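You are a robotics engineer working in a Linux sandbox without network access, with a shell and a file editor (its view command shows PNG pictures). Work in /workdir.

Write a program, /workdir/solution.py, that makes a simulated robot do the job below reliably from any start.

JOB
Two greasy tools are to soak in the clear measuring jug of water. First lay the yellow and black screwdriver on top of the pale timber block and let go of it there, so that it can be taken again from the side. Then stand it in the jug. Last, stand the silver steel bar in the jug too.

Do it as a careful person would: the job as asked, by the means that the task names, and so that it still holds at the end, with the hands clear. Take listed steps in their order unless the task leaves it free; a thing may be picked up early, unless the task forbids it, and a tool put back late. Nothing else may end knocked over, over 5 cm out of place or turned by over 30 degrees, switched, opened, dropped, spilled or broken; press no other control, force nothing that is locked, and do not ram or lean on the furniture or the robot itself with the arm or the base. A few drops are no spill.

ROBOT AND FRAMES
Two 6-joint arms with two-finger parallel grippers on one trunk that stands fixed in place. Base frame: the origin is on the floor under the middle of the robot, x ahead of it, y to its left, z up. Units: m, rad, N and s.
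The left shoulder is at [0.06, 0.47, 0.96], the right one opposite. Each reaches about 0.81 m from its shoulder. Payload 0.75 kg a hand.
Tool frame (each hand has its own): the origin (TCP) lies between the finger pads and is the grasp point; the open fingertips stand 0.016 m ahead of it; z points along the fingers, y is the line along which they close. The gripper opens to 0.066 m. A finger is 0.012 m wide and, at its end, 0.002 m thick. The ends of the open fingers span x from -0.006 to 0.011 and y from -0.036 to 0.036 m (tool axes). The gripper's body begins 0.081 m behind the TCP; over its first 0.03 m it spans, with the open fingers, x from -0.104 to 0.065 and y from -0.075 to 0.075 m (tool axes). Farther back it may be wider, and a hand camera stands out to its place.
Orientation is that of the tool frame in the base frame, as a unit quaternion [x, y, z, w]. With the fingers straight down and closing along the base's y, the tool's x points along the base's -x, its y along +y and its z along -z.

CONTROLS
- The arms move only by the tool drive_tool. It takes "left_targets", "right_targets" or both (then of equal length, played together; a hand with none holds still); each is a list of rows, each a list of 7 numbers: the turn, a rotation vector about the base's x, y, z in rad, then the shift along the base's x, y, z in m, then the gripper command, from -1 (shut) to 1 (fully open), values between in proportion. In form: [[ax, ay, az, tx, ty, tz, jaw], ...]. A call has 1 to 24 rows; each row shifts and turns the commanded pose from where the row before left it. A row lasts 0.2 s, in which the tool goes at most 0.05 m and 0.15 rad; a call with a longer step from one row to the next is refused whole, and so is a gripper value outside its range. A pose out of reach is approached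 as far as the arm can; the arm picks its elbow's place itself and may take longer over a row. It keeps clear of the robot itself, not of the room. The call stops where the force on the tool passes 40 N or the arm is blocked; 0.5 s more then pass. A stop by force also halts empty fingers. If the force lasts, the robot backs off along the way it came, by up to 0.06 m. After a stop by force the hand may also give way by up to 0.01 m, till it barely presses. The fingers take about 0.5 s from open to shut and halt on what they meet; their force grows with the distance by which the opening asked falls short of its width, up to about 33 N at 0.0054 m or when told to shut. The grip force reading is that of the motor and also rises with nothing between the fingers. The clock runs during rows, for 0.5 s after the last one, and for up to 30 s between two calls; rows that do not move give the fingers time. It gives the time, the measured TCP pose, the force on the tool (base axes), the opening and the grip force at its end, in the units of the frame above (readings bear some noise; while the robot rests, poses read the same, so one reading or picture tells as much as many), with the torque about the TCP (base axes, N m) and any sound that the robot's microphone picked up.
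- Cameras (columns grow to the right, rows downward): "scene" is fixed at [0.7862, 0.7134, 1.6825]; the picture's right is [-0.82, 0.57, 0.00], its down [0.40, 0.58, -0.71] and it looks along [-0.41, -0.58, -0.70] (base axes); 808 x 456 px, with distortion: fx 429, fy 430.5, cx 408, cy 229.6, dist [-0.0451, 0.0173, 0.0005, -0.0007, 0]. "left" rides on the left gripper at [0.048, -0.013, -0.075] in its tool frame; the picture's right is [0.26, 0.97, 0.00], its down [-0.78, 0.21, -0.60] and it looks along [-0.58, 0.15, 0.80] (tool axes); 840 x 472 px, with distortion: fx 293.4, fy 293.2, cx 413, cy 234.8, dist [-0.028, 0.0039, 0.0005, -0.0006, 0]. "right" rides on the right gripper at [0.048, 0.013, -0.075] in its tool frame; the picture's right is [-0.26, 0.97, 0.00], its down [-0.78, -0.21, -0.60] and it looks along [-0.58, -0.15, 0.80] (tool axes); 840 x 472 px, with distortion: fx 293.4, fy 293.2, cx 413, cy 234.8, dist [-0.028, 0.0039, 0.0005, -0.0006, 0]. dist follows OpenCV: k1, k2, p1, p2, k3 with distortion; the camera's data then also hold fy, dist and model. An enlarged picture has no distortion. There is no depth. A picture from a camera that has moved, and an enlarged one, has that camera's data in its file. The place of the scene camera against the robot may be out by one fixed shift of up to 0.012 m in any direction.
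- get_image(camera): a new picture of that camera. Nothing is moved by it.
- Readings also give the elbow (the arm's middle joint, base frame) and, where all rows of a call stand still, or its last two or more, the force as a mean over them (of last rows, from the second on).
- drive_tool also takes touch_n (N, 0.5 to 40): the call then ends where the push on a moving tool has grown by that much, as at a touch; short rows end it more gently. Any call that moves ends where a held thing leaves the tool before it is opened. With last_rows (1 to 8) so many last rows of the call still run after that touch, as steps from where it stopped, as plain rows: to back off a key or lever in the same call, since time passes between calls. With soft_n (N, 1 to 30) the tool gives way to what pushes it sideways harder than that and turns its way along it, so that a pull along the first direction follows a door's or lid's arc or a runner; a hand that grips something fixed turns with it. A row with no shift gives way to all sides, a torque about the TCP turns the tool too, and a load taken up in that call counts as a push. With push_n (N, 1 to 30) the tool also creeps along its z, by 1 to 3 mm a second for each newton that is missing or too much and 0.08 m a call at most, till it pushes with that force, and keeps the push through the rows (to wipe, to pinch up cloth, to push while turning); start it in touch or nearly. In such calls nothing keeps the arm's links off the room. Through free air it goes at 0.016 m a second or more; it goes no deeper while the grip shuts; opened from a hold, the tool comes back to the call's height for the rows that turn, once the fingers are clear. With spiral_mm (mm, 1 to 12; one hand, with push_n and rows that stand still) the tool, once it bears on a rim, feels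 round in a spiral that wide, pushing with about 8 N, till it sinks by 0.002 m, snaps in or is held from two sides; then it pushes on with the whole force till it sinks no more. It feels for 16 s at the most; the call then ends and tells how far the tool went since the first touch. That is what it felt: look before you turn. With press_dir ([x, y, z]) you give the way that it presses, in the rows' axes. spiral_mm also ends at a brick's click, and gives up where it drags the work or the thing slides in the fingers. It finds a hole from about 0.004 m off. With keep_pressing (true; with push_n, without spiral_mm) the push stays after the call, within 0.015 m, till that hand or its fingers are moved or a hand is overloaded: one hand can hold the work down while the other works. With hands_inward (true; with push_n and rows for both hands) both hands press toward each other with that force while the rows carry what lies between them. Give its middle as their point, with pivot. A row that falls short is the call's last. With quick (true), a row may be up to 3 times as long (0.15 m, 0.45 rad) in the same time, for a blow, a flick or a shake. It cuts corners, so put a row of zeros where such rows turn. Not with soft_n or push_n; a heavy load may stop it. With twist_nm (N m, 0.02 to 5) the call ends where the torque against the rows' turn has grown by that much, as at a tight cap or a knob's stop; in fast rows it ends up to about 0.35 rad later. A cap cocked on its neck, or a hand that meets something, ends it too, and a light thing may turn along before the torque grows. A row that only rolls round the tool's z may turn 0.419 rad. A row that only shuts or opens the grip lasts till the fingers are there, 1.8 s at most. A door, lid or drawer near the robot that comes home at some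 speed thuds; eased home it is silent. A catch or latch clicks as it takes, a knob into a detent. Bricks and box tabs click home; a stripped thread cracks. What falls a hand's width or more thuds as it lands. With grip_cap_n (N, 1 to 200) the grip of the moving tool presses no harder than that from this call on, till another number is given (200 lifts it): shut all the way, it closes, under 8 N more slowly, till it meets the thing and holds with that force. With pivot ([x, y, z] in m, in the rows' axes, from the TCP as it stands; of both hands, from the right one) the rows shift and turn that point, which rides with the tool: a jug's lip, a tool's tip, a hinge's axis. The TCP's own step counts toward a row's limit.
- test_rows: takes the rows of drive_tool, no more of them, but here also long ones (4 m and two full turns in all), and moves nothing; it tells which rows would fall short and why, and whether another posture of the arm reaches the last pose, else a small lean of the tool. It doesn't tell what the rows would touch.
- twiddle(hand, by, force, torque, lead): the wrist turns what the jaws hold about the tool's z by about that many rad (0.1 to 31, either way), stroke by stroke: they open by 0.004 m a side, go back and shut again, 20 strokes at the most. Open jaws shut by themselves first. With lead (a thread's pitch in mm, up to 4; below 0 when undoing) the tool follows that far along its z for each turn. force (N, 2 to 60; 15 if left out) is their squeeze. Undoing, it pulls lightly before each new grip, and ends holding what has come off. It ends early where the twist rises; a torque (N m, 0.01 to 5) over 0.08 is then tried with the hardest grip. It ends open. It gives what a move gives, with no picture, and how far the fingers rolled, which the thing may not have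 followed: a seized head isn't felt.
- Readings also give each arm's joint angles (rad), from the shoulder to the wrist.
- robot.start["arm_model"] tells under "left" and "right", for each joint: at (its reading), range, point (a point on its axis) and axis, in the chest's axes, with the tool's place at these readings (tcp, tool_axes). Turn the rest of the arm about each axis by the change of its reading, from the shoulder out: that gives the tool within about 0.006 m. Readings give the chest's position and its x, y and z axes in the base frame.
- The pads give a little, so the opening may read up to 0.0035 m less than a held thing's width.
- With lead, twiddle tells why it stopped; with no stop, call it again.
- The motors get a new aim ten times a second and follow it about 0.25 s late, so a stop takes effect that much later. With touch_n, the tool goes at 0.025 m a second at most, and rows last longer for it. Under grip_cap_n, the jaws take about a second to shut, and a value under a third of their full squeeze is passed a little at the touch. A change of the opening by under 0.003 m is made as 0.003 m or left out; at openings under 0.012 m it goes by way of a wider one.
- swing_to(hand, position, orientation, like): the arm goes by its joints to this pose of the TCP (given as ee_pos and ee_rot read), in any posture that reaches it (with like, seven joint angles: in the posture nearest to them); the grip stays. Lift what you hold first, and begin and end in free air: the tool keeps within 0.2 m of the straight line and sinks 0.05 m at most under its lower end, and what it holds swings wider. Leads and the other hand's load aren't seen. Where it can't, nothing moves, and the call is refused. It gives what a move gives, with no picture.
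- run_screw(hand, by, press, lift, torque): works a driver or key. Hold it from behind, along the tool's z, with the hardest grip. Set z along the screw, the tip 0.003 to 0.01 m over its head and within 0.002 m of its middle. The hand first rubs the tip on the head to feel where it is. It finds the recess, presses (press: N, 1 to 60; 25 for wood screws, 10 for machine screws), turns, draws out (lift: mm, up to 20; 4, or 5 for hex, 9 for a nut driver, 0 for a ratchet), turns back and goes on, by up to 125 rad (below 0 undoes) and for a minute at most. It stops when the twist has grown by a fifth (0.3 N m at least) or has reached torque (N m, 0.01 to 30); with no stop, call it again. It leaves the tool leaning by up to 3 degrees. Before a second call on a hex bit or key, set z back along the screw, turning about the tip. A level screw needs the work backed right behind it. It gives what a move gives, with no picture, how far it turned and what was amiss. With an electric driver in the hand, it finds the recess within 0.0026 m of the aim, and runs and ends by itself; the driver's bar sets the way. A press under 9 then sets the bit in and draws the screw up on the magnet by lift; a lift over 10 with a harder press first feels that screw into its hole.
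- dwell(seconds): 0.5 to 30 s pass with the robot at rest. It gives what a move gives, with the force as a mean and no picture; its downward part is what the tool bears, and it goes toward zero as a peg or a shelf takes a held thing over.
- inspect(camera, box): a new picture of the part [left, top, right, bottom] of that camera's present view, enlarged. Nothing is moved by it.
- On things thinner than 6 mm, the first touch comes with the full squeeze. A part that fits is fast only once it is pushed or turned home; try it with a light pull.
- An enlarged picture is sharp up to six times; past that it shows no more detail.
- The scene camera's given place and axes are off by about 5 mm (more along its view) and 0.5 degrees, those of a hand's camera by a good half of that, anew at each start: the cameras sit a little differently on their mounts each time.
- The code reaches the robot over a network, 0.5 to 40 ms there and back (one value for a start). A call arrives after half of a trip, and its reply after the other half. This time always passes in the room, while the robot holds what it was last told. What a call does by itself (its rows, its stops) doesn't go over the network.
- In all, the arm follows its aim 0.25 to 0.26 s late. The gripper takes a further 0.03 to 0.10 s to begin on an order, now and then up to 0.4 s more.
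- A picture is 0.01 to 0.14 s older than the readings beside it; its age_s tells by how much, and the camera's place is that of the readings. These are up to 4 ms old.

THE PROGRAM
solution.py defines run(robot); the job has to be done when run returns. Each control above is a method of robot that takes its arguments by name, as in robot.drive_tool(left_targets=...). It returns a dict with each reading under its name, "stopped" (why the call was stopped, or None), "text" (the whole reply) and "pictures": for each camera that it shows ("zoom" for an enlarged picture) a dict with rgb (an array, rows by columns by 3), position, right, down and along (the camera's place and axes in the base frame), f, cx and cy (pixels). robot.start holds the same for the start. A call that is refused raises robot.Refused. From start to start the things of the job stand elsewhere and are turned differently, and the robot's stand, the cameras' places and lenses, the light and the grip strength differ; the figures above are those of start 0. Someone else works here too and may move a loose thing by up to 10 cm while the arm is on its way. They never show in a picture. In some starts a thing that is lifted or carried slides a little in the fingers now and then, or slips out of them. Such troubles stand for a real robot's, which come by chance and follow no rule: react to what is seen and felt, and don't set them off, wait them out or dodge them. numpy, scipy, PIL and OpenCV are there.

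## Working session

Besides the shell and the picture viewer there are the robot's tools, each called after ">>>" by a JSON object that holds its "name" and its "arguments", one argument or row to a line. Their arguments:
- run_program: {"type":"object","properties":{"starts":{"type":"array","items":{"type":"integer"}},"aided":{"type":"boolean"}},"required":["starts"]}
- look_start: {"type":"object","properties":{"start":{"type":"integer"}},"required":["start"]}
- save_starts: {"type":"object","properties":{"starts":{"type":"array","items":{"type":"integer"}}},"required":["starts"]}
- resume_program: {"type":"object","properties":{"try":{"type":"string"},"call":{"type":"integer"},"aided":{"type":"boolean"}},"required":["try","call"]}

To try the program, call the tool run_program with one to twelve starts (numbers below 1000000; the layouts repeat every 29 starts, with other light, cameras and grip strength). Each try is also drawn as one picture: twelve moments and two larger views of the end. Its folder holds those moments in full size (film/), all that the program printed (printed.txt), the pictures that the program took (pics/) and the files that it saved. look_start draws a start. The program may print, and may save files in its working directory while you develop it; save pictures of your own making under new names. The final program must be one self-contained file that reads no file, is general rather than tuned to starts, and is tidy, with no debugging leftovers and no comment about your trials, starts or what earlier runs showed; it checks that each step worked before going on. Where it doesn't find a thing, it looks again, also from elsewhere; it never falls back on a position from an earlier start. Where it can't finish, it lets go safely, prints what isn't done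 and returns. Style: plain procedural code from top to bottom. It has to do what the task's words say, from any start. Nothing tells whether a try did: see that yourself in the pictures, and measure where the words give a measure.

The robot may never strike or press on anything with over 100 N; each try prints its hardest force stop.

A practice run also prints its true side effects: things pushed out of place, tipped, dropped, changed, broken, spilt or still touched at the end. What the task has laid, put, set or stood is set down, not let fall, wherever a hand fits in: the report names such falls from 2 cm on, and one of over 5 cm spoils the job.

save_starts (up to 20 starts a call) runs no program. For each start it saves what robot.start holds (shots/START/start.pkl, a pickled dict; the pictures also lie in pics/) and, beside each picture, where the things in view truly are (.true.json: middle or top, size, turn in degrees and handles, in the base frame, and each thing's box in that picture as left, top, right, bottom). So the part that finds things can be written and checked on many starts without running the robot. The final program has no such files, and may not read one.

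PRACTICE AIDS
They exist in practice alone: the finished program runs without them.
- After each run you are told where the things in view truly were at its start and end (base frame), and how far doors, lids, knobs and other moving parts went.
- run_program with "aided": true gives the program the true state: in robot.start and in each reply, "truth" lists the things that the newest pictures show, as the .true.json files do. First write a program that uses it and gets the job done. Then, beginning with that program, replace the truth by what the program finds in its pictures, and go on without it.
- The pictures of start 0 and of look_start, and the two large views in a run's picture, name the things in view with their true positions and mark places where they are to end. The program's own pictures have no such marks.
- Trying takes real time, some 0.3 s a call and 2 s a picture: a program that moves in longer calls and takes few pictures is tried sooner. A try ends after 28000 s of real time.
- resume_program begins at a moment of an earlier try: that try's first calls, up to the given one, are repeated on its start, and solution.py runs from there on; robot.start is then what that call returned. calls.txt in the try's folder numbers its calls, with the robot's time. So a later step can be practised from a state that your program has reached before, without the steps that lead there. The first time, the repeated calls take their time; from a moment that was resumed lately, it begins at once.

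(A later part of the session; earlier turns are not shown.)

View /workdir/pics/m0.png

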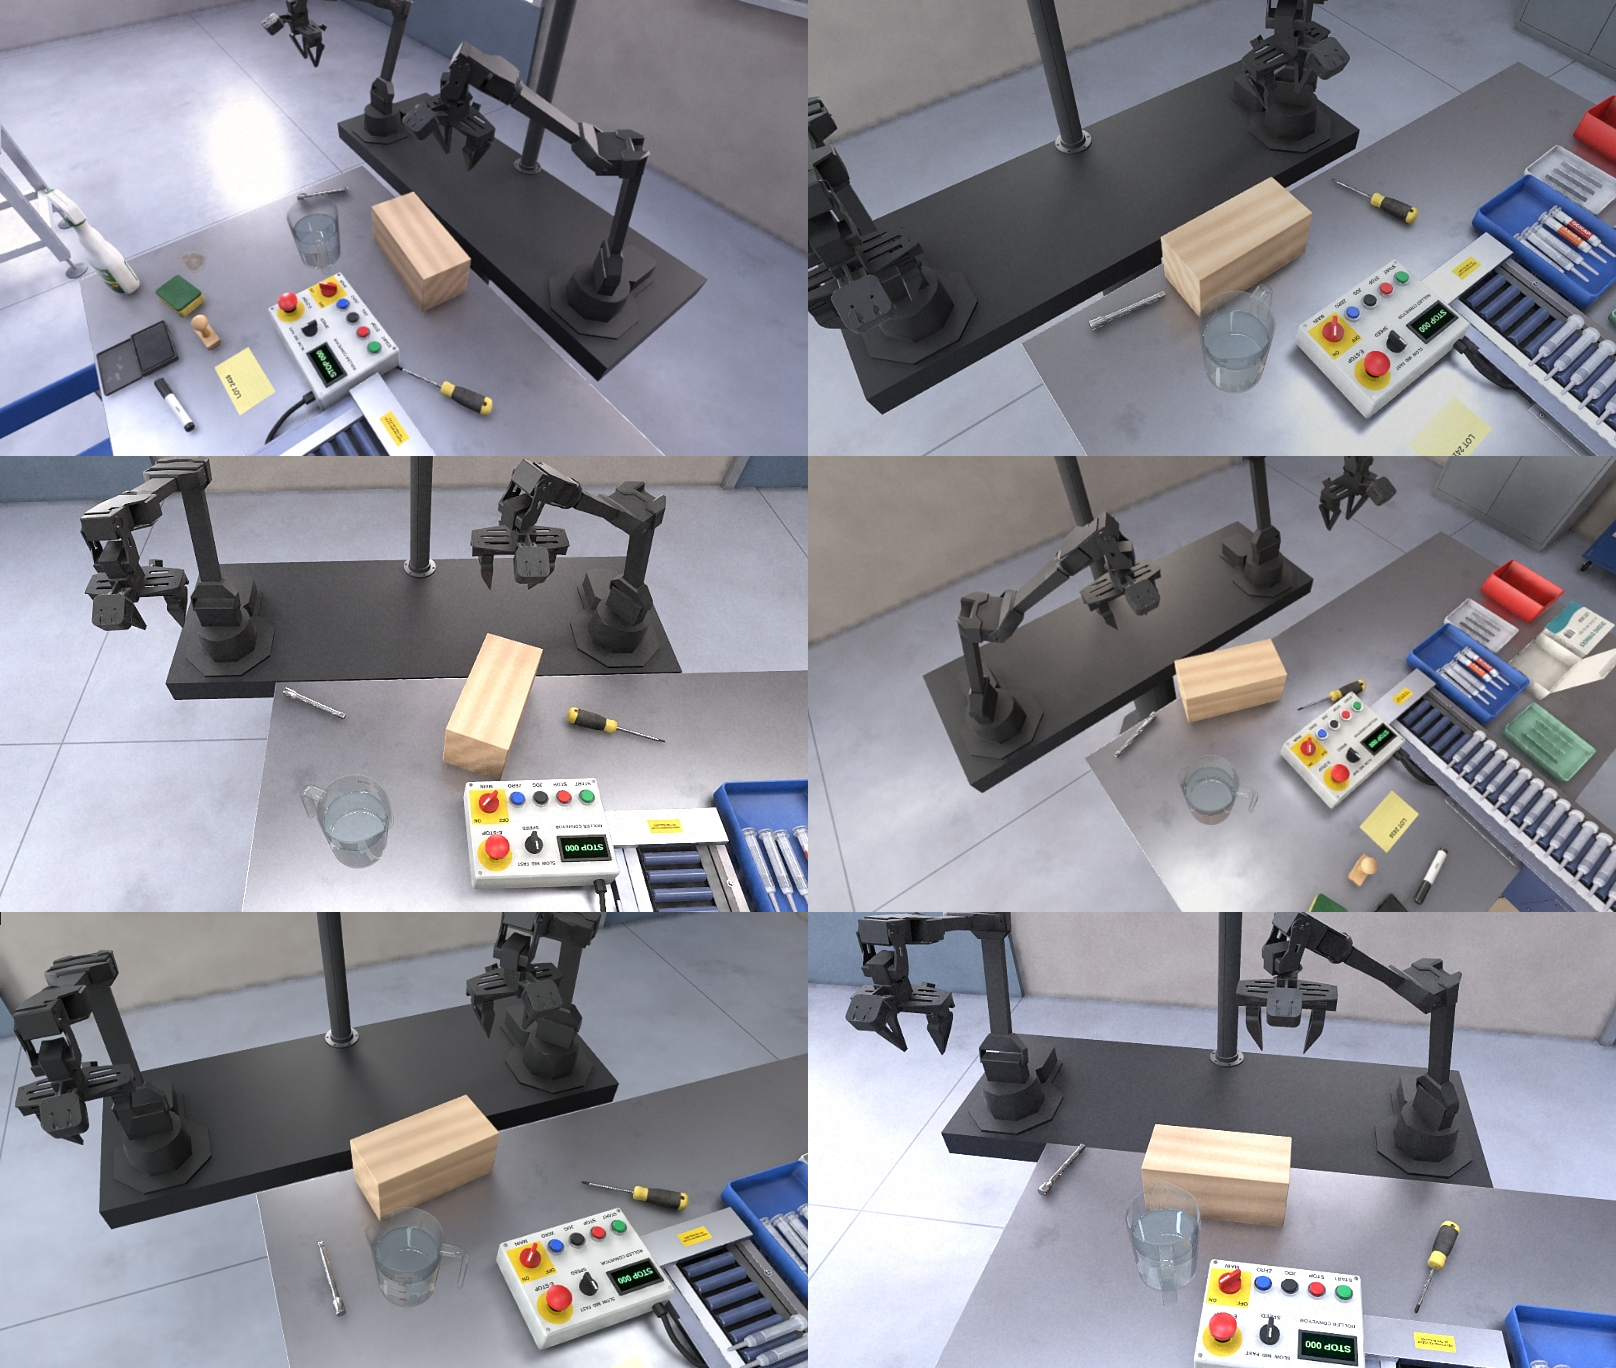

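View /workdir/pics/m6.png

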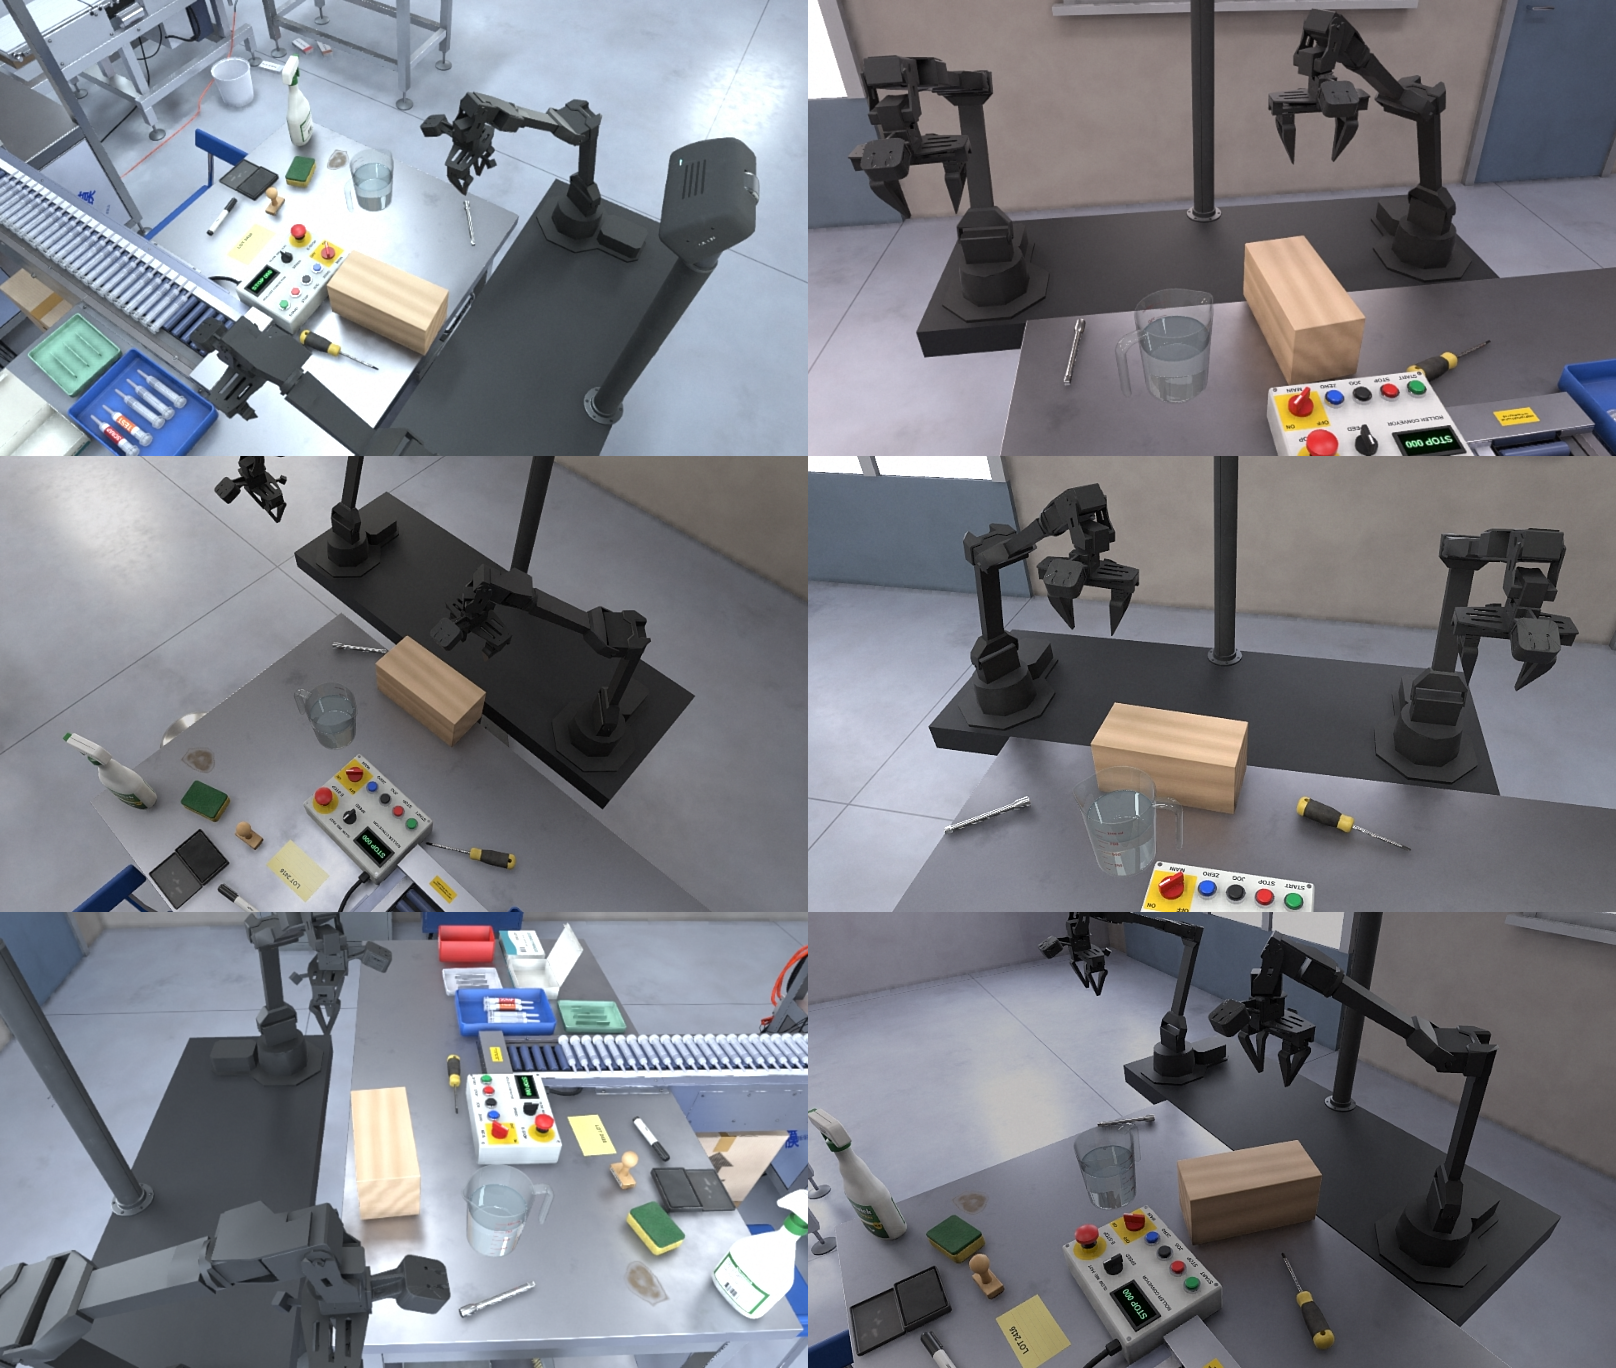

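View /workdir/pics/m12.png

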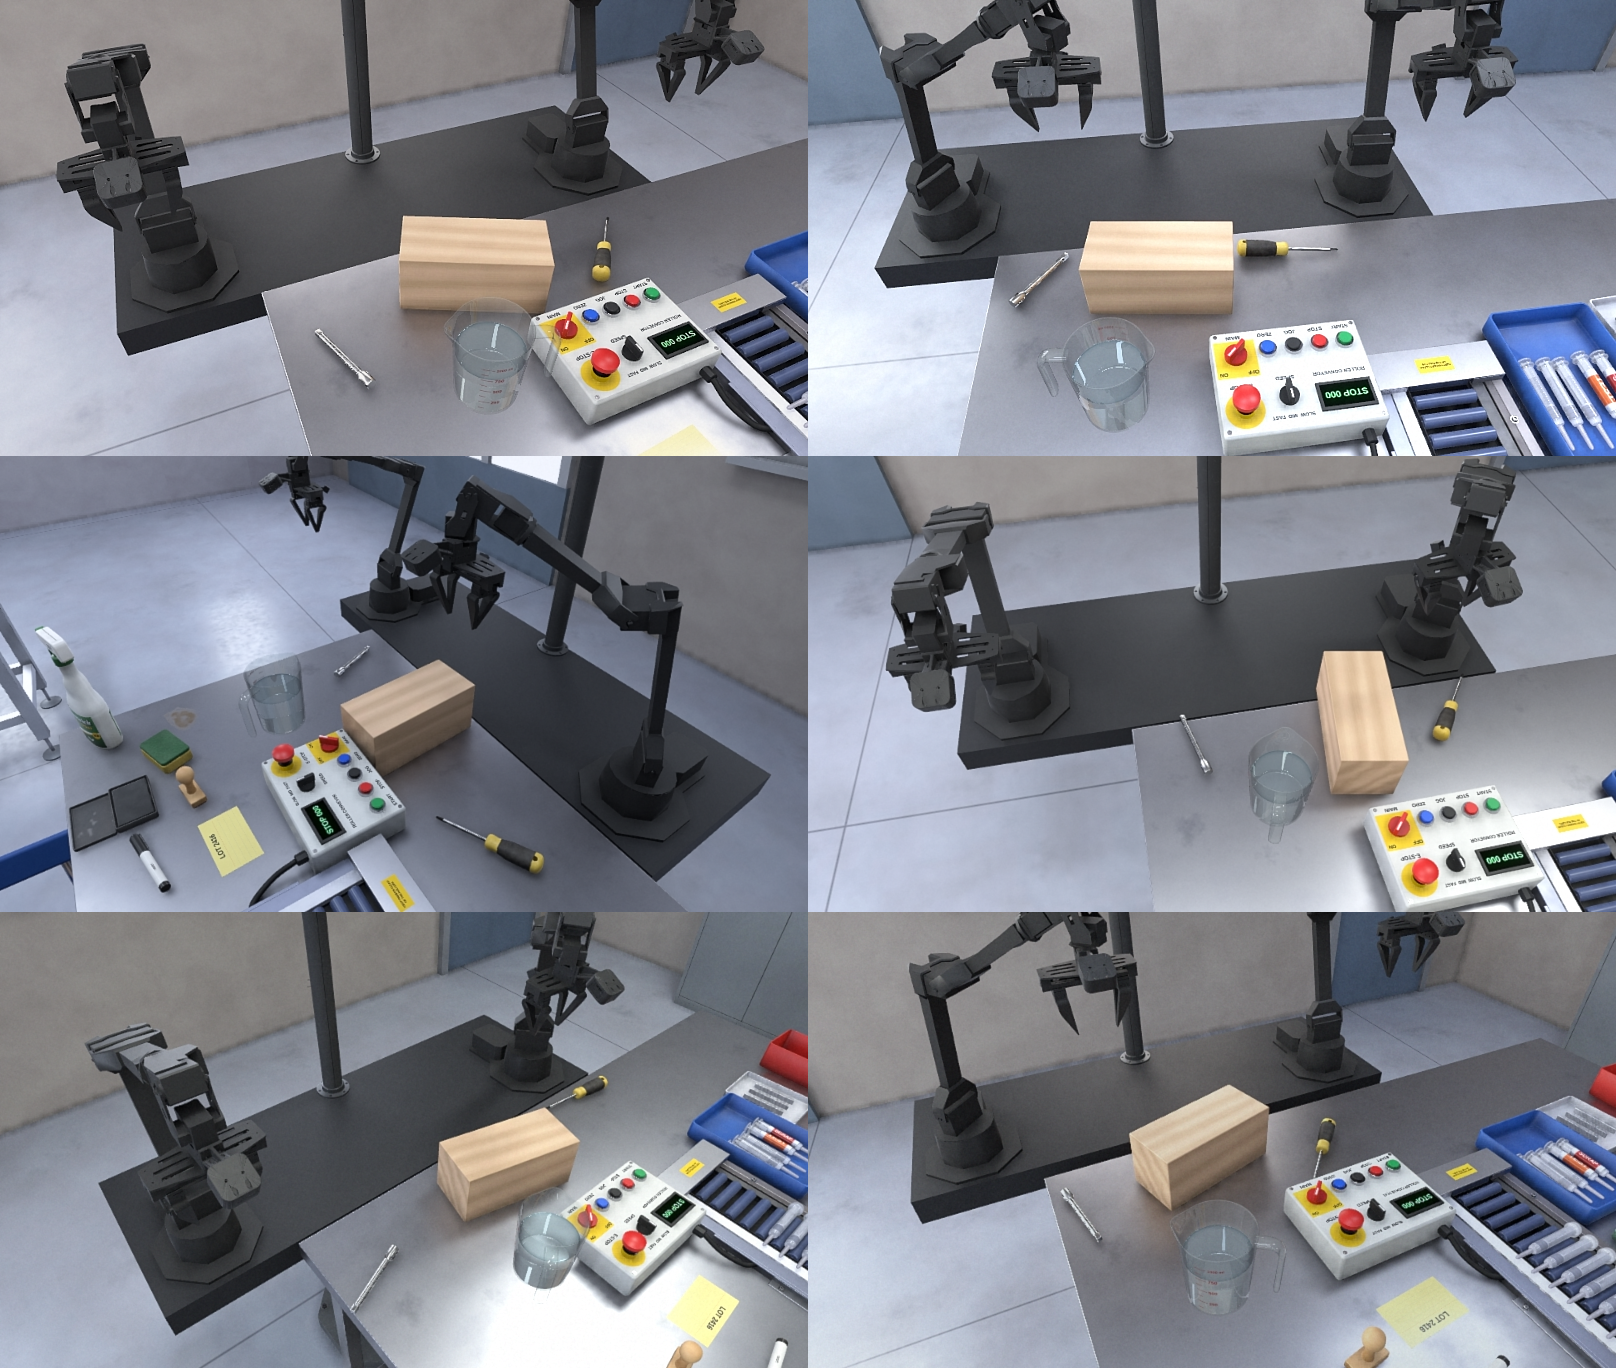

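```bash
cd /workdir; python3 -c "
import json,pickle
for i in range(20):
    s=pickle.load(open(f'shots/{i}/start.pkl','rb'))
    T={}
    for c in ['scene','left','right']:
        for t in json.load(open(f'shots/{i}/pics/000_{c}.true.json'))['things']:
            T.setdefault(t['name'],t)
    print(i, s['left_ee_pos'], s['right_ee_pos'], s['chest position'], s['pictures']['scene']['position'], s['pictures']['scene']['along'], s['pictures']['scene']['f'],s['pictures']['left']['f'])
    for n,t in T.items():
        if 'size' in t: print('    ',n,t['centre'],t['size'],t['yaw'],t['foot_top_z'],t.get('handles'))
        elif n=='line main switch': print('    ',n,t['centre'])
"; python3 -c "import cv2,scipy,numpy;print(cv2.__version__,scipy.__version__,numpy.__version__)"; python3 -c "import matplotlib"
```

```text
0 [0.2983, 0.1921, 1.1924] [0.3008, -0.47, 1.1584] [-0.0001, 0.0001, 0.96] [0.7862 0.7134 1.6825] [-0.4083 -0.5815 -0.7037] 429.0 293.4
     cross screwdriver [0.505, 0.441, 0.875] [0.204, 0.034, 0.031] -62.0 [0.86, 0.891] [[0.478, 0.491, 0.875]]
     small pale timber block [0.353, 0.15, 0.92] [0.26, 0.12, 0.12] -97.0 [0.86, 0.98] None
     measuring jug [0.54, -0.005, 0.932] [0.173, 0.12, 0.145] 74.0 [0.86, 1.005] [[0.561, 0.073, 0.94]]
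     extension bar [0.423, -0.23, 0.869] [0.15, 0.018, 0.019] 161.0 [0.86, 0.879] None
     line main switch [0.588, 0.142, 0.932]
1 [0.2954, 0.1959, 1.1925] [0.3006, -0.4698, 1.1591] [0.0, -0.0, 0.9599] [ 0.8782 -0.3717  1.7846] [-0.5239  0.3831 -0.7608] 581.5 293.4
     cross screwdriver [0.38, 0.422, 0.875] [0.204, 0.034, 0.031] -164.0 [0.86, 0.891] [[0.434, 0.438, 0.875]]
     small pale timber block [0.34, 0.08, 0.92] [0.26, 0.12, 0.12] -90.0 [0.86, 0.98] None
     measuring jug [0.508, -0.045, 0.932] [0.173, 0.12, 0.145] 110.0 [0.86, 1.005] [[0.48, 0.03, 0.94]]
     extension bar [0.308, -0.148, 0.869] [0.15, 0.018, 0.019] 82.0 [0.86, 0.879] None
     line main switch [0.588, 0.092, 0.932]
2 [0.2586, 0.132, 1.1918] [0.3004, -0.4699, 1.1582] [-0.0, 0.0001, 0.9599] [ 0.9659 -0.052   1.8244] [-0.6092  0.0126 -0.7929] 549.2 293.4
     cross screwdriver [0.351, 0.388, 0.875] [0.204, 0.034, 0.031] 71.0 [0.86, 0.891] [[0.333, 0.335, 0.875]]
     small pale timber block [0.319, 0.128, 0.92] [0.26, 0.12, 0.12] 156.0 [0.86, 0.98] None
     measuring jug [0.569, -0.155, 0.932] [0.173, 0.12, 0.145] -116.0 [0.86, 1.005] [[0.534, -0.227, 0.94]]
     extension bar [0.268, -0.247, 0.869] [0.15, 0.018, 0.019] 62.0 [0.86, 0.879] None
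     line main switch [0.538, 0.092, 0.932]
3 [0.3002, 0.4695, 1.1894] [0.2657, -0.1176, 1.1913] [0.0001, -0.0001, 0.9598] [ 0.8117 -0.3213  1.7921] [-0.4286  0.3346 -0.8392] 403.1 293.4
     cross screwdriver [0.558, 0.274, 0.875] [0.204, 0.034, 0.031] -106.0 [0.86, 0.891] [[0.574, 0.328, 0.875]]
     small pale timber block [0.373, 0.068, 0.92] [0.26, 0.12, 0.12] 68.0 [0.86, 0.98] None
     measuring jug [0.596, -0.147, 0.932] [0.173, 0.12, 0.145] 38.0 [0.86, 1.005] [[0.66, -0.098, 0.94]]
     extension bar [0.328, -0.202, 0.869] [0.15, 0.018, 0.019] -75.0 [0.86, 0.879] None
4 [0.2974, 0.1935, 1.1927] [0.3003, -0.4701, 1.1587] [-0.0001, 0.0001, 0.96] [ 0.9944 -0.2225  1.7947] [-0.6284  0.2041 -0.7507] 574.6 293.4
     cross screwdriver [0.494, 0.426, 0.875] [0.204, 0.034, 0.031] -125.0 [0.86, 0.891] [[0.527, 0.472, 0.875]]
     small pale timber block [0.313, 0.047, 0.92] [0.26, 0.12, 0.12] 100.0 [0.86, 0.98] None
     measuring jug [0.538, -0.048, 0.932] [0.173, 0.12, 0.145] 58.0 [0.86, 1.005] [[0.581, 0.02, 0.94]]
     extension bar [0.482, -0.189, 0.869] [0.15, 0.018, 0.019] -179.0 [0.86, 0.879] None
     line main switch [0.588, 0.142, 0.932]
5 [0.2552, 0.1379, 1.1922] [0.3006, -0.4698, 1.1585] [0.0001, -0.0, 0.9601] [1.0556 0.1307 1.7068] [-0.7286 -0.0998 -0.6776] 581.5 293.4
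     cross screwdriver [0.42, 0.439, 0.875] [0.204, 0.034, 0.031] -24.0 [0.86, 0.891] [[0.368, 0.462, 0.875]]
     small pale timber block [0.301, 0.043, 0.92] [0.26, 0.12, 0.12] -90.0 [0.86, 0.98] None
     measuring jug [0.492, -0.018, 0.932] [0.173, 0.12, 0.145] 15.0 [0.86, 1.005] [[0.57, 0.002, 0.94]]
     extension bar [0.276, -0.277, 0.869] [0.15, 0.018, 0.019] 164.0 [0.86, 0.879] None
     line main switch [0.538, 0.092, 0.932]
6 [0.3009, 0.47, 1.1885] [0.2531, -0.1421, 1.1919] [0.0002, -0.0, 0.9601] [-0.1149  0.6557  2.1064] [ 0.3371 -0.5297 -0.7783] 581.5 293.4
     cross screwdriver [0.368, 0.228, 0.875] [0.204, 0.034, 0.031] -171.0 [0.86, 0.891] [[0.424, 0.237, 0.875]]
     small pale timber block [0.331, 0.075, 0.92] [0.26, 0.12, 0.12] 5.0 [0.86, 0.98] None
     measuring jug [0.581, -0.203, 0.932] [0.173, 0.12, 0.145] 81.0 [0.86, 1.005] [[0.593, -0.123, 0.94]]
     extension bar [0.302, -0.283, 0.869] [0.15, 0.018, 0.019] 127.0 [0.86, 0.879] None
     line main switch [0.538, 0.042, 0.932]
7 [0.2644, 0.1208, 1.1915] [0.3003, -0.4705, 1.1583] [0.0, 0.0, 0.9598] [ 1.0927 -0.1722  1.5521] [-0.8538  0.1295 -0.5042] 581.5 293.4
     cross screwdriver [0.426, 0.346, 0.875] [0.204, 0.034, 0.031] 112.0 [0.86, 0.891] [[0.448, 0.294, 0.875]]
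     small pale timber block [0.302, 0.102, 0.92] [0.26, 0.12, 0.12] 6.0 [0.86, 0.98] None
     measuring jug [0.407, -0.137, 0.932] [0.173, 0.12, 0.145] -59.0 [0.86, 1.005] [[0.448, -0.206, 0.94]]
     extension bar [0.308, -0.294, 0.869] [0.15, 0.018, 0.019] -6.0 [0.86, 0.879] None
     line main switch [0.538, 0.042, 0.932]
8 [0.2834, 0.2128, 1.1927] [0.3008, -0.4697, 1.1586] [-0.0, -0.0002, 0.96] [0.9082 0.6203 2.1728] [-0.3846 -0.3741 -0.8439] 581.5 293.4
     cross screwdriver [0.524, 0.447, 0.875] [0.204, 0.034, 0.031] -59.0 [0.86, 0.891] [[0.495, 0.496, 0.875]]
     small pale timber block [0.297, 0.105, 0.92] [0.26, 0.12, 0.12] 92.0 [0.86, 0.98] None
     measuring jug [0.531, -0.017, 0.932] [0.173, 0.12, 0.145] -72.0 [0.86, 1.005] [[0.555, -0.093, 0.94]]
     extension bar [0.307, -0.15, 0.869] [0.15, 0.018, 0.019] 126.0 [0.86, 0.879] None
     line main switch [0.588, 0.142, 0.932]
9 [0.3013, 0.4697, 1.1881] [0.2524, -0.1436, 1.1924] [0.0001, -0.0001, 0.96] [1.0303 0.1866 1.6606] [-0.7897 -0.1313 -0.5993] 581.5 293.4
     cross screwdriver [0.33, 0.314, 0.875] [0.204, 0.034, 0.031] 73.0 [0.86, 0.891] [[0.314, 0.26, 0.875]]
     small pale timber block [0.263, -0.022, 0.92] [0.26, 0.12, 0.12] -93.0 [0.86, 0.98] None
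     measuring jug [0.441, -0.048, 0.932] [0.173, 0.12, 0.145] 92.0 [0.86, 1.005] [[0.439, 0.032, 0.94]]
     extension bar [0.414, -0.328, 0.869] [0.15, 0.018, 0.019] -53.0 [0.86, 0.879] None
     line main switch [0.538, 0.042, 0.932]
10 [0.2573, 0.1352, 1.1919] [0.3001, -0.4701, 1.1578] [0.0, -0.0001, 0.96] [ 0.3612 -0.7189  1.7431] [ 0.0165  0.6965 -0.7174] 533.0 293.4
     cross screwdriver [0.515, 0.32, 0.875] [0.204, 0.034, 0.031] -92.0 [0.86, 0.891] [[0.517, 0.376, 0.875]]
     small pale timber block [0.338, 0.052, 0.92] [0.26, 0.12, 0.12] 95.0 [0.86, 0.98] None
     measuring jug [0.564, -0.127, 0.932] [0.173, 0.12, 0.145] 6.0 [0.86, 1.005] [[0.643, -0.119, 0.94]]
     extension bar [0.541, -0.265, 0.869] [0.15, 0.018, 0.019] 21.0 [0.86, 0.879] None
     line main switch [0.588, 0.092, 0.932]
11 [0.2832, 0.2135, 1.1922] [0.3005, -0.4699, 1.1586] [0.0001, 0.0, 0.96] [0.787  0.7458 1.5691] [-0.4846 -0.6491 -0.5864] 486.1 293.4
     cross screwdriver [0.37, 0.417, 0.875] [0.204, 0.034, 0.031] -113.0 [0.86, 0.891] [[0.392, 0.469, 0.875]]
     small pale timber block [0.31, 0.194, 0.92] [0.26, 0.12, 0.12] -21.0 [0.86, 0.98] None
     measuring jug [0.495, -0.029, 0.932] [0.173, 0.12, 0.145] -155.0 [0.86, 1.005] [[0.422, -0.063, 0.94]]
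     extension bar [0.35, -0.254, 0.869] [0.15, 0.018, 0.019] -27.0 [0.86, 0.879] None
     line main switch [0.538, 0.142, 0.932]
12 [0.3003, 0.4698, 1.1581] [0.3009, -0.4702, 1.1581] [-0.0, 0.0001, 0.9598] [ 1.0093 -0.361   1.6391] [-0.7101  0.2884 -0.6423] 581.5 293.4
     cross screwdriver [0.349, 0.323, 0.875] [0.204, 0.034, 0.031] 139.0 [0.86, 0.891] [[0.392, 0.286, 0.875]]
     small pale timber block [0.341, 0.027, 0.92] [0.26, 0.12, 0.12] -116.0 [0.86, 0.98] None
     measuring jug [0.551, -0.038, 0.932] [0.173, 0.12, 0.145] 69.0 [0.86, 1.005] [[0.581, 0.036, 0.94]]
     extension bar [0.407, -0.244, 0.869] [0.15, 0.018, 0.019] -160.0 [0.86, 0.879] None
13 [0.3005, 0.4697, 1.1894] [0.2528, -0.1421, 1.1918] [0.0, 0.0, 0.96] [1.009  0.0052 1.6505] [-0.7148  0.0935 -0.693 ] 548.3 293.4
     cross screwdriver [0.269, 0.242, 0.875] [0.204, 0.034, 0.031] 85.0 [0.86, 0.891] [[0.264, 0.186, 0.875]]
     small pale timber block [0.332, -0.013, 0.92] [0.26, 0.12, 0.12] -98.0 [0.86, 0.98] None
     measuring jug [0.557, -0.115, 0.932] [0.173, 0.12, 0.145] -98.0 [0.86, 1.005] [[0.546, -0.194, 0.94]]
     extension bar [0.28, -0.246, 0.869] [0.15, 0.018, 0.019] 142.0 [0.86, 0.879] None
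14 [0.3022, 0.1862, 1.1922] [0.3008, -0.4703, 1.1585] [0.0002, -0.0001, 0.9601] [0.7852 0.7424 1.6054] [-0.436  -0.6573 -0.6147] 478.4 293.4
     cross screwdriver [0.391, 0.403, 0.875] [0.204, 0.034, 0.031] -65.0 [0.86, 0.891] [[0.367, 0.454, 0.875]]
     small pale timber block [0.355, 0.101, 0.92] [0.26, 0.12, 0.12] -176.0 [0.86, 0.98] None
     measuring jug [0.583, -0.095, 0.932] [0.173, 0.12, 0.145] 29.0 [0.86, 1.005] [[0.653, -0.056, 0.94]]
     extension bar [0.327, -0.217, 0.869] [0.15, 0.018, 0.019] -153.0 [0.86, 0.879] None
     line main switch [0.538, 0.092, 0.932]
15 [0.285, 0.3069, 1.1928] [0.3006, -0.4701, 1.1583] [-0.0, 0.0, 0.9602] [ 0.9058 -0.1969  1.8357] [-0.6234  0.12   -0.7726] 581.5 293.4
     cross screwdriver [0.271, 0.434, 0.875] [0.204, 0.034, 0.031] 140.0 [0.86, 0.891] [[0.315, 0.398, 0.875]]
     small pale timber block [0.307, 0.2, 0.92] [0.26, 0.12, 0.12] 169.0 [0.86, 0.98] None
     measuring jug [0.434, 0.007, 0.932] [0.173, 0.12, 0.145] -19.0 [0.86, 1.005] [[0.51, -0.019, 0.94]]
     extension bar [0.265, -0.118, 0.869] [0.15, 0.018, 0.019] -168.0 [0.859, 0.879] None
     line main switch [0.538, 0.192, 0.932]
16 [0.2979, 0.1921, 1.1922] [0.3007, -0.4699, 1.1583] [-0.0, 0.0001, 0.96] [ 0.8266 -0.5679  1.7086] [-0.5752  0.4653 -0.6728] 534.8 293.4
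     cross screwdriver [0.243, 0.448, 0.875] [0.204, 0.034, 0.031] -98.0 [0.86, 0.891] [[0.251, 0.504, 0.875]]
     small pale timber block [0.334, 0.088, 0.92] [0.26, 0.12, 0.12] -103.0 [0.86, 0.98] None
     measuring jug [0.538, -0.027, 0.932] [0.173, 0.12, 0.145] -53.0 [0.86, 1.005] [[0.587, -0.09, 0.94]]
     extension bar [0.36, -0.272, 0.869] [0.15, 0.018, 0.019] -67.0 [0.86, 0.879] None
     line main switch [0.538, 0.092, 0.932]
17 [0.3007, 0.4697, 1.1893] [0.301, -0.1875, 1.1919] [0.0, 0.0002, 0.9601] [ 1.0908 -0.3319  1.543 ] [-0.7159  0.3374 -0.6112] 498.9 293.4
     cross screwdriver [0.433, 0.217, 0.875] [0.204, 0.034, 0.031] -43.0 [0.86, 0.891] [[0.392, 0.255, 0.875]]
     small pale timber block [0.356, -0.028, 0.92] [0.26, 0.12, 0.12] -73.0 [0.86, 0.98] None
     measuring jug [0.656, -0.118, 0.932] [0.173, 0.12, 0.145] 52.0 [0.86, 1.005] [[0.706, -0.054, 0.94]]
     extension bar [0.392, -0.293, 0.869] [0.15, 0.018, 0.019] 12.0 [0.86, 0.879] None
18 [0.3005, 0.4697, 1.158] [0.3005, -0.4701, 1.1585] [0.0002, -0.0001, 0.9599] [0.8257 0.6219 1.7302] [-0.4331 -0.5863 -0.6846] 545.4 293.4
     cross screwdriver [0.484, 0.278, 0.875] [0.204, 0.034, 0.031] 155.0 [0.86, 0.891] [[0.535, 0.254, 0.875]]
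     small pale timber block [0.439, 0.005, 0.92] [0.26, 0.12, 0.12] 2.0 [0.86, 0.98] None
     measuring jug [0.688, -0.129, 0.932] [0.173, 0.12, 0.145] 125.0 [0.86, 1.005] [[0.642, -0.063, 0.94]]
     extension bar [0.477, -0.288, 0.869] [0.15, 0.018, 0.019] 14.0 [0.86, 0.879] None
19 [0.3062, 0.1794, 1.192] [0.3005, -0.4696, 1.1587] [-0.0, 0.0001, 0.9601] [ 1.0804 -0.4809  1.5706] [-0.7255  0.3993 -0.5605] 581.5 293.4
     cross screwdriver [0.46, 0.407, 0.875] [0.204, 0.034, 0.031] 98.0 [0.86, 0.891] [[0.468, 0.351, 0.875]]
     small pale timber block [0.321, 0.047, 0.92] [0.26, 0.12, 0.12] -95.0 [0.86, 0.98] None
     measuring jug [0.619, -0.084, 0.932] [0.173, 0.12, 0.145] -11.0 [0.86, 1.005] [[0.698, -0.099, 0.94]]
     extension bar [0.388, -0.181, 0.869] [0.15, 0.018, 0.019] -164.0 [0.86, 0.879] None
     line main switch [0.538, 0.142, 0.932]
4.12.0 1.16.1 2.3.5Traceback (most recent call last):
  File "<string>", line 1, in <module>
    import matplotlib
ModuleNotFoundError: No module named 'matplotlib'
```

>>> {"name": "save_starts", "arguments": {
  "starts": [20,21,22,23,24,25,26,27,28,29,30,31,32,33,34,35,36,37,38,39]
}}

```text
shots/20: start.pkl, pics/000_scene.true.json, pics/000_right.true.json, pics/000_left.true.json
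shots/21: start.pkl, pics/000_scene.true.json, pics/000_right.true.json, pics/000_left.true.json
shots/22: start.pkl, pics/000_scene.true.json, pics/000_right.true.json, pics/000_left.true.json
shots/23: start.pkl, pics/000_scene.true.json, pics/000_right.true.json, pics/000_left.true.json
shots/24: start.pkl, pics/000_scene.true.json, pics/000_right.true.json, pics/000_left.true.json
shots/25: start.pkl, pics/000_scene.true.json, pics/000_right.true.json, pics/000_left.true.json
shots/26: start.pkl, pics/000_scene.true.json, pics/000_right.true.json, pics/000_left.true.json
shots/27: start.pkl, pics/000_scene.true.json, pics/000_right.true.json, pics/000_left.true.json
shots/28: start.pkl, pics/000_scene.true.json, pics/000_right.true.json, pics/000_left.true.json
shots/29: start.pkl, pics/000_scene.true.json, pics/000_right.true.json, pics/000_left.true.json
shots/30: start.pkl, pics/000_scene.true.json, pics/000_right.true.json, pics/000_left.true.json
shots/31: start.pkl, pics/000_scene.true.json, pics/000_right.true.json, pics/000_left.true.json
shots/32: start.pkl, pics/000_scene.true.json, pics/000_right.true.json, pics/000_left.true.json
shots/33: start.pkl, pics/000_scene.true.json, pics/000_right.true.json, pics/000_left.true.json
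shots/34: start.pkl, pics/000_scene.true.json, pics/000_right.true.json, pics/000_left.true.json
shots/35: start.pkl, pics/000_scene.true.json, pics/000_right.true.json, pics/000_left.true.json
shots/36: start.pkl, pics/000_scene.true.json, pics/000_right.true.json, pics/000_left.true.json
shots/37: start.pkl, pics/000_scene.true.json, pics/000_right.true.json, pics/000_left.true.json
shots/38: start.pkl, pics/000_scene.true.json, pics/000_right.true.json, pics/000_left.true.json
shots/39: start.pkl, pics/000_scene.true.json, pics/000_right.true.json, pics/000_left.true.json
```

```bash
mkdir -p /workdir/dev; cd /workdir; cat > dev/util.py <<'E'
import json,pickle,numpy as np,cv2
from PIL import Image
def load(i):
    s=pickle.load(open(f'/workdir/shots/{i}/start.pkl','rb'))
    T={}
    for c in ['scene','left','right']:
        for t in json.load(open(f'/workdir/shots/{i}/pics/000_{c}.true.json'))['things']:
            T.setdefault(t['name'],t)
    return s,T
def project(c,P):
    P=np.asarray(P,float)-np.asarray(c['position'])
    z=P@np.asarray(c['along']); x=P@np.asarray(c['right'])/z; y=P@np.asarray(c['down'])/z
    if c.get('dist') is not None:
        k1,k2,p1,p2,k3=c['dist']; r=x*x+y*y; g=1+k1*r+k2*r*r+k3*r**3
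        x,y=x*g+2*p1*x*y+p2*(r+2*x*x), y*g+p1*(r+2*y*y)+2*p2*x*y
    return np.stack([c['f']*x+c['cx'],c.get('fy',c['f'])*y+c['cy']],-1)
def boxpts(t):
    a=np.radians(t['yaw']); R=np.array([[np.cos(a),-np.sin(a),0],[np.sin(a),np.cos(a),0],[0,0,1]])
    s=np.array(t['size'])/2
    return np.array([np.array(t['centre'])+R@(s*[i,j,k]) for i in(-1,1) for j in(-1,1) for k in(-1,1)])
def drawbox(im,c,t,col=(255,0,0),sc=1):
    p=(project(c,boxpts(t))+.5)*sc-.5
    for a in range(8):
        for b in (1,2,4):
            if not a&b: cv2.line(im,tuple(np.round(p[a]).astype(int)),tuple(np.round(p[a|b]).astype(int)),col,1)
def mosaic(ims,n,path):
    h=max(i.shape[0] for i in ims); w=max(i.shape[1] for i in ims)
    W=np.zeros((h*((len(ims)+n-1)//n),w*n,3),np.uint8)
    for k,i in enumerate(ims): W[k//n*h:k//n*h+i.shape[0],k%n*w:k%n*w+i.shape[1]]=i
    Image.fromarray(W).save(path)
E
cd dev; python3 -c "
from util import *
ims=[]
for i,c in [(0,'left'),(1,'left'),(3,'right'),(5,'left'),(0,'scene'),(1,'scene')]:
    s,T=load(i); p=s['pictures'][c]; im=p['rgb'].copy()
    for t in T.values():
        if 'size' in t: drawbox(im,p,t)
        else: cv2.circle(im,tuple(np.round(project(p,t['handles'][0])).astype(int)),2,(255,0,255),-1)
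    ims.append(im)
mosaic(ims,2,'../pics/a.png')
"
```

```text
(no output)
```

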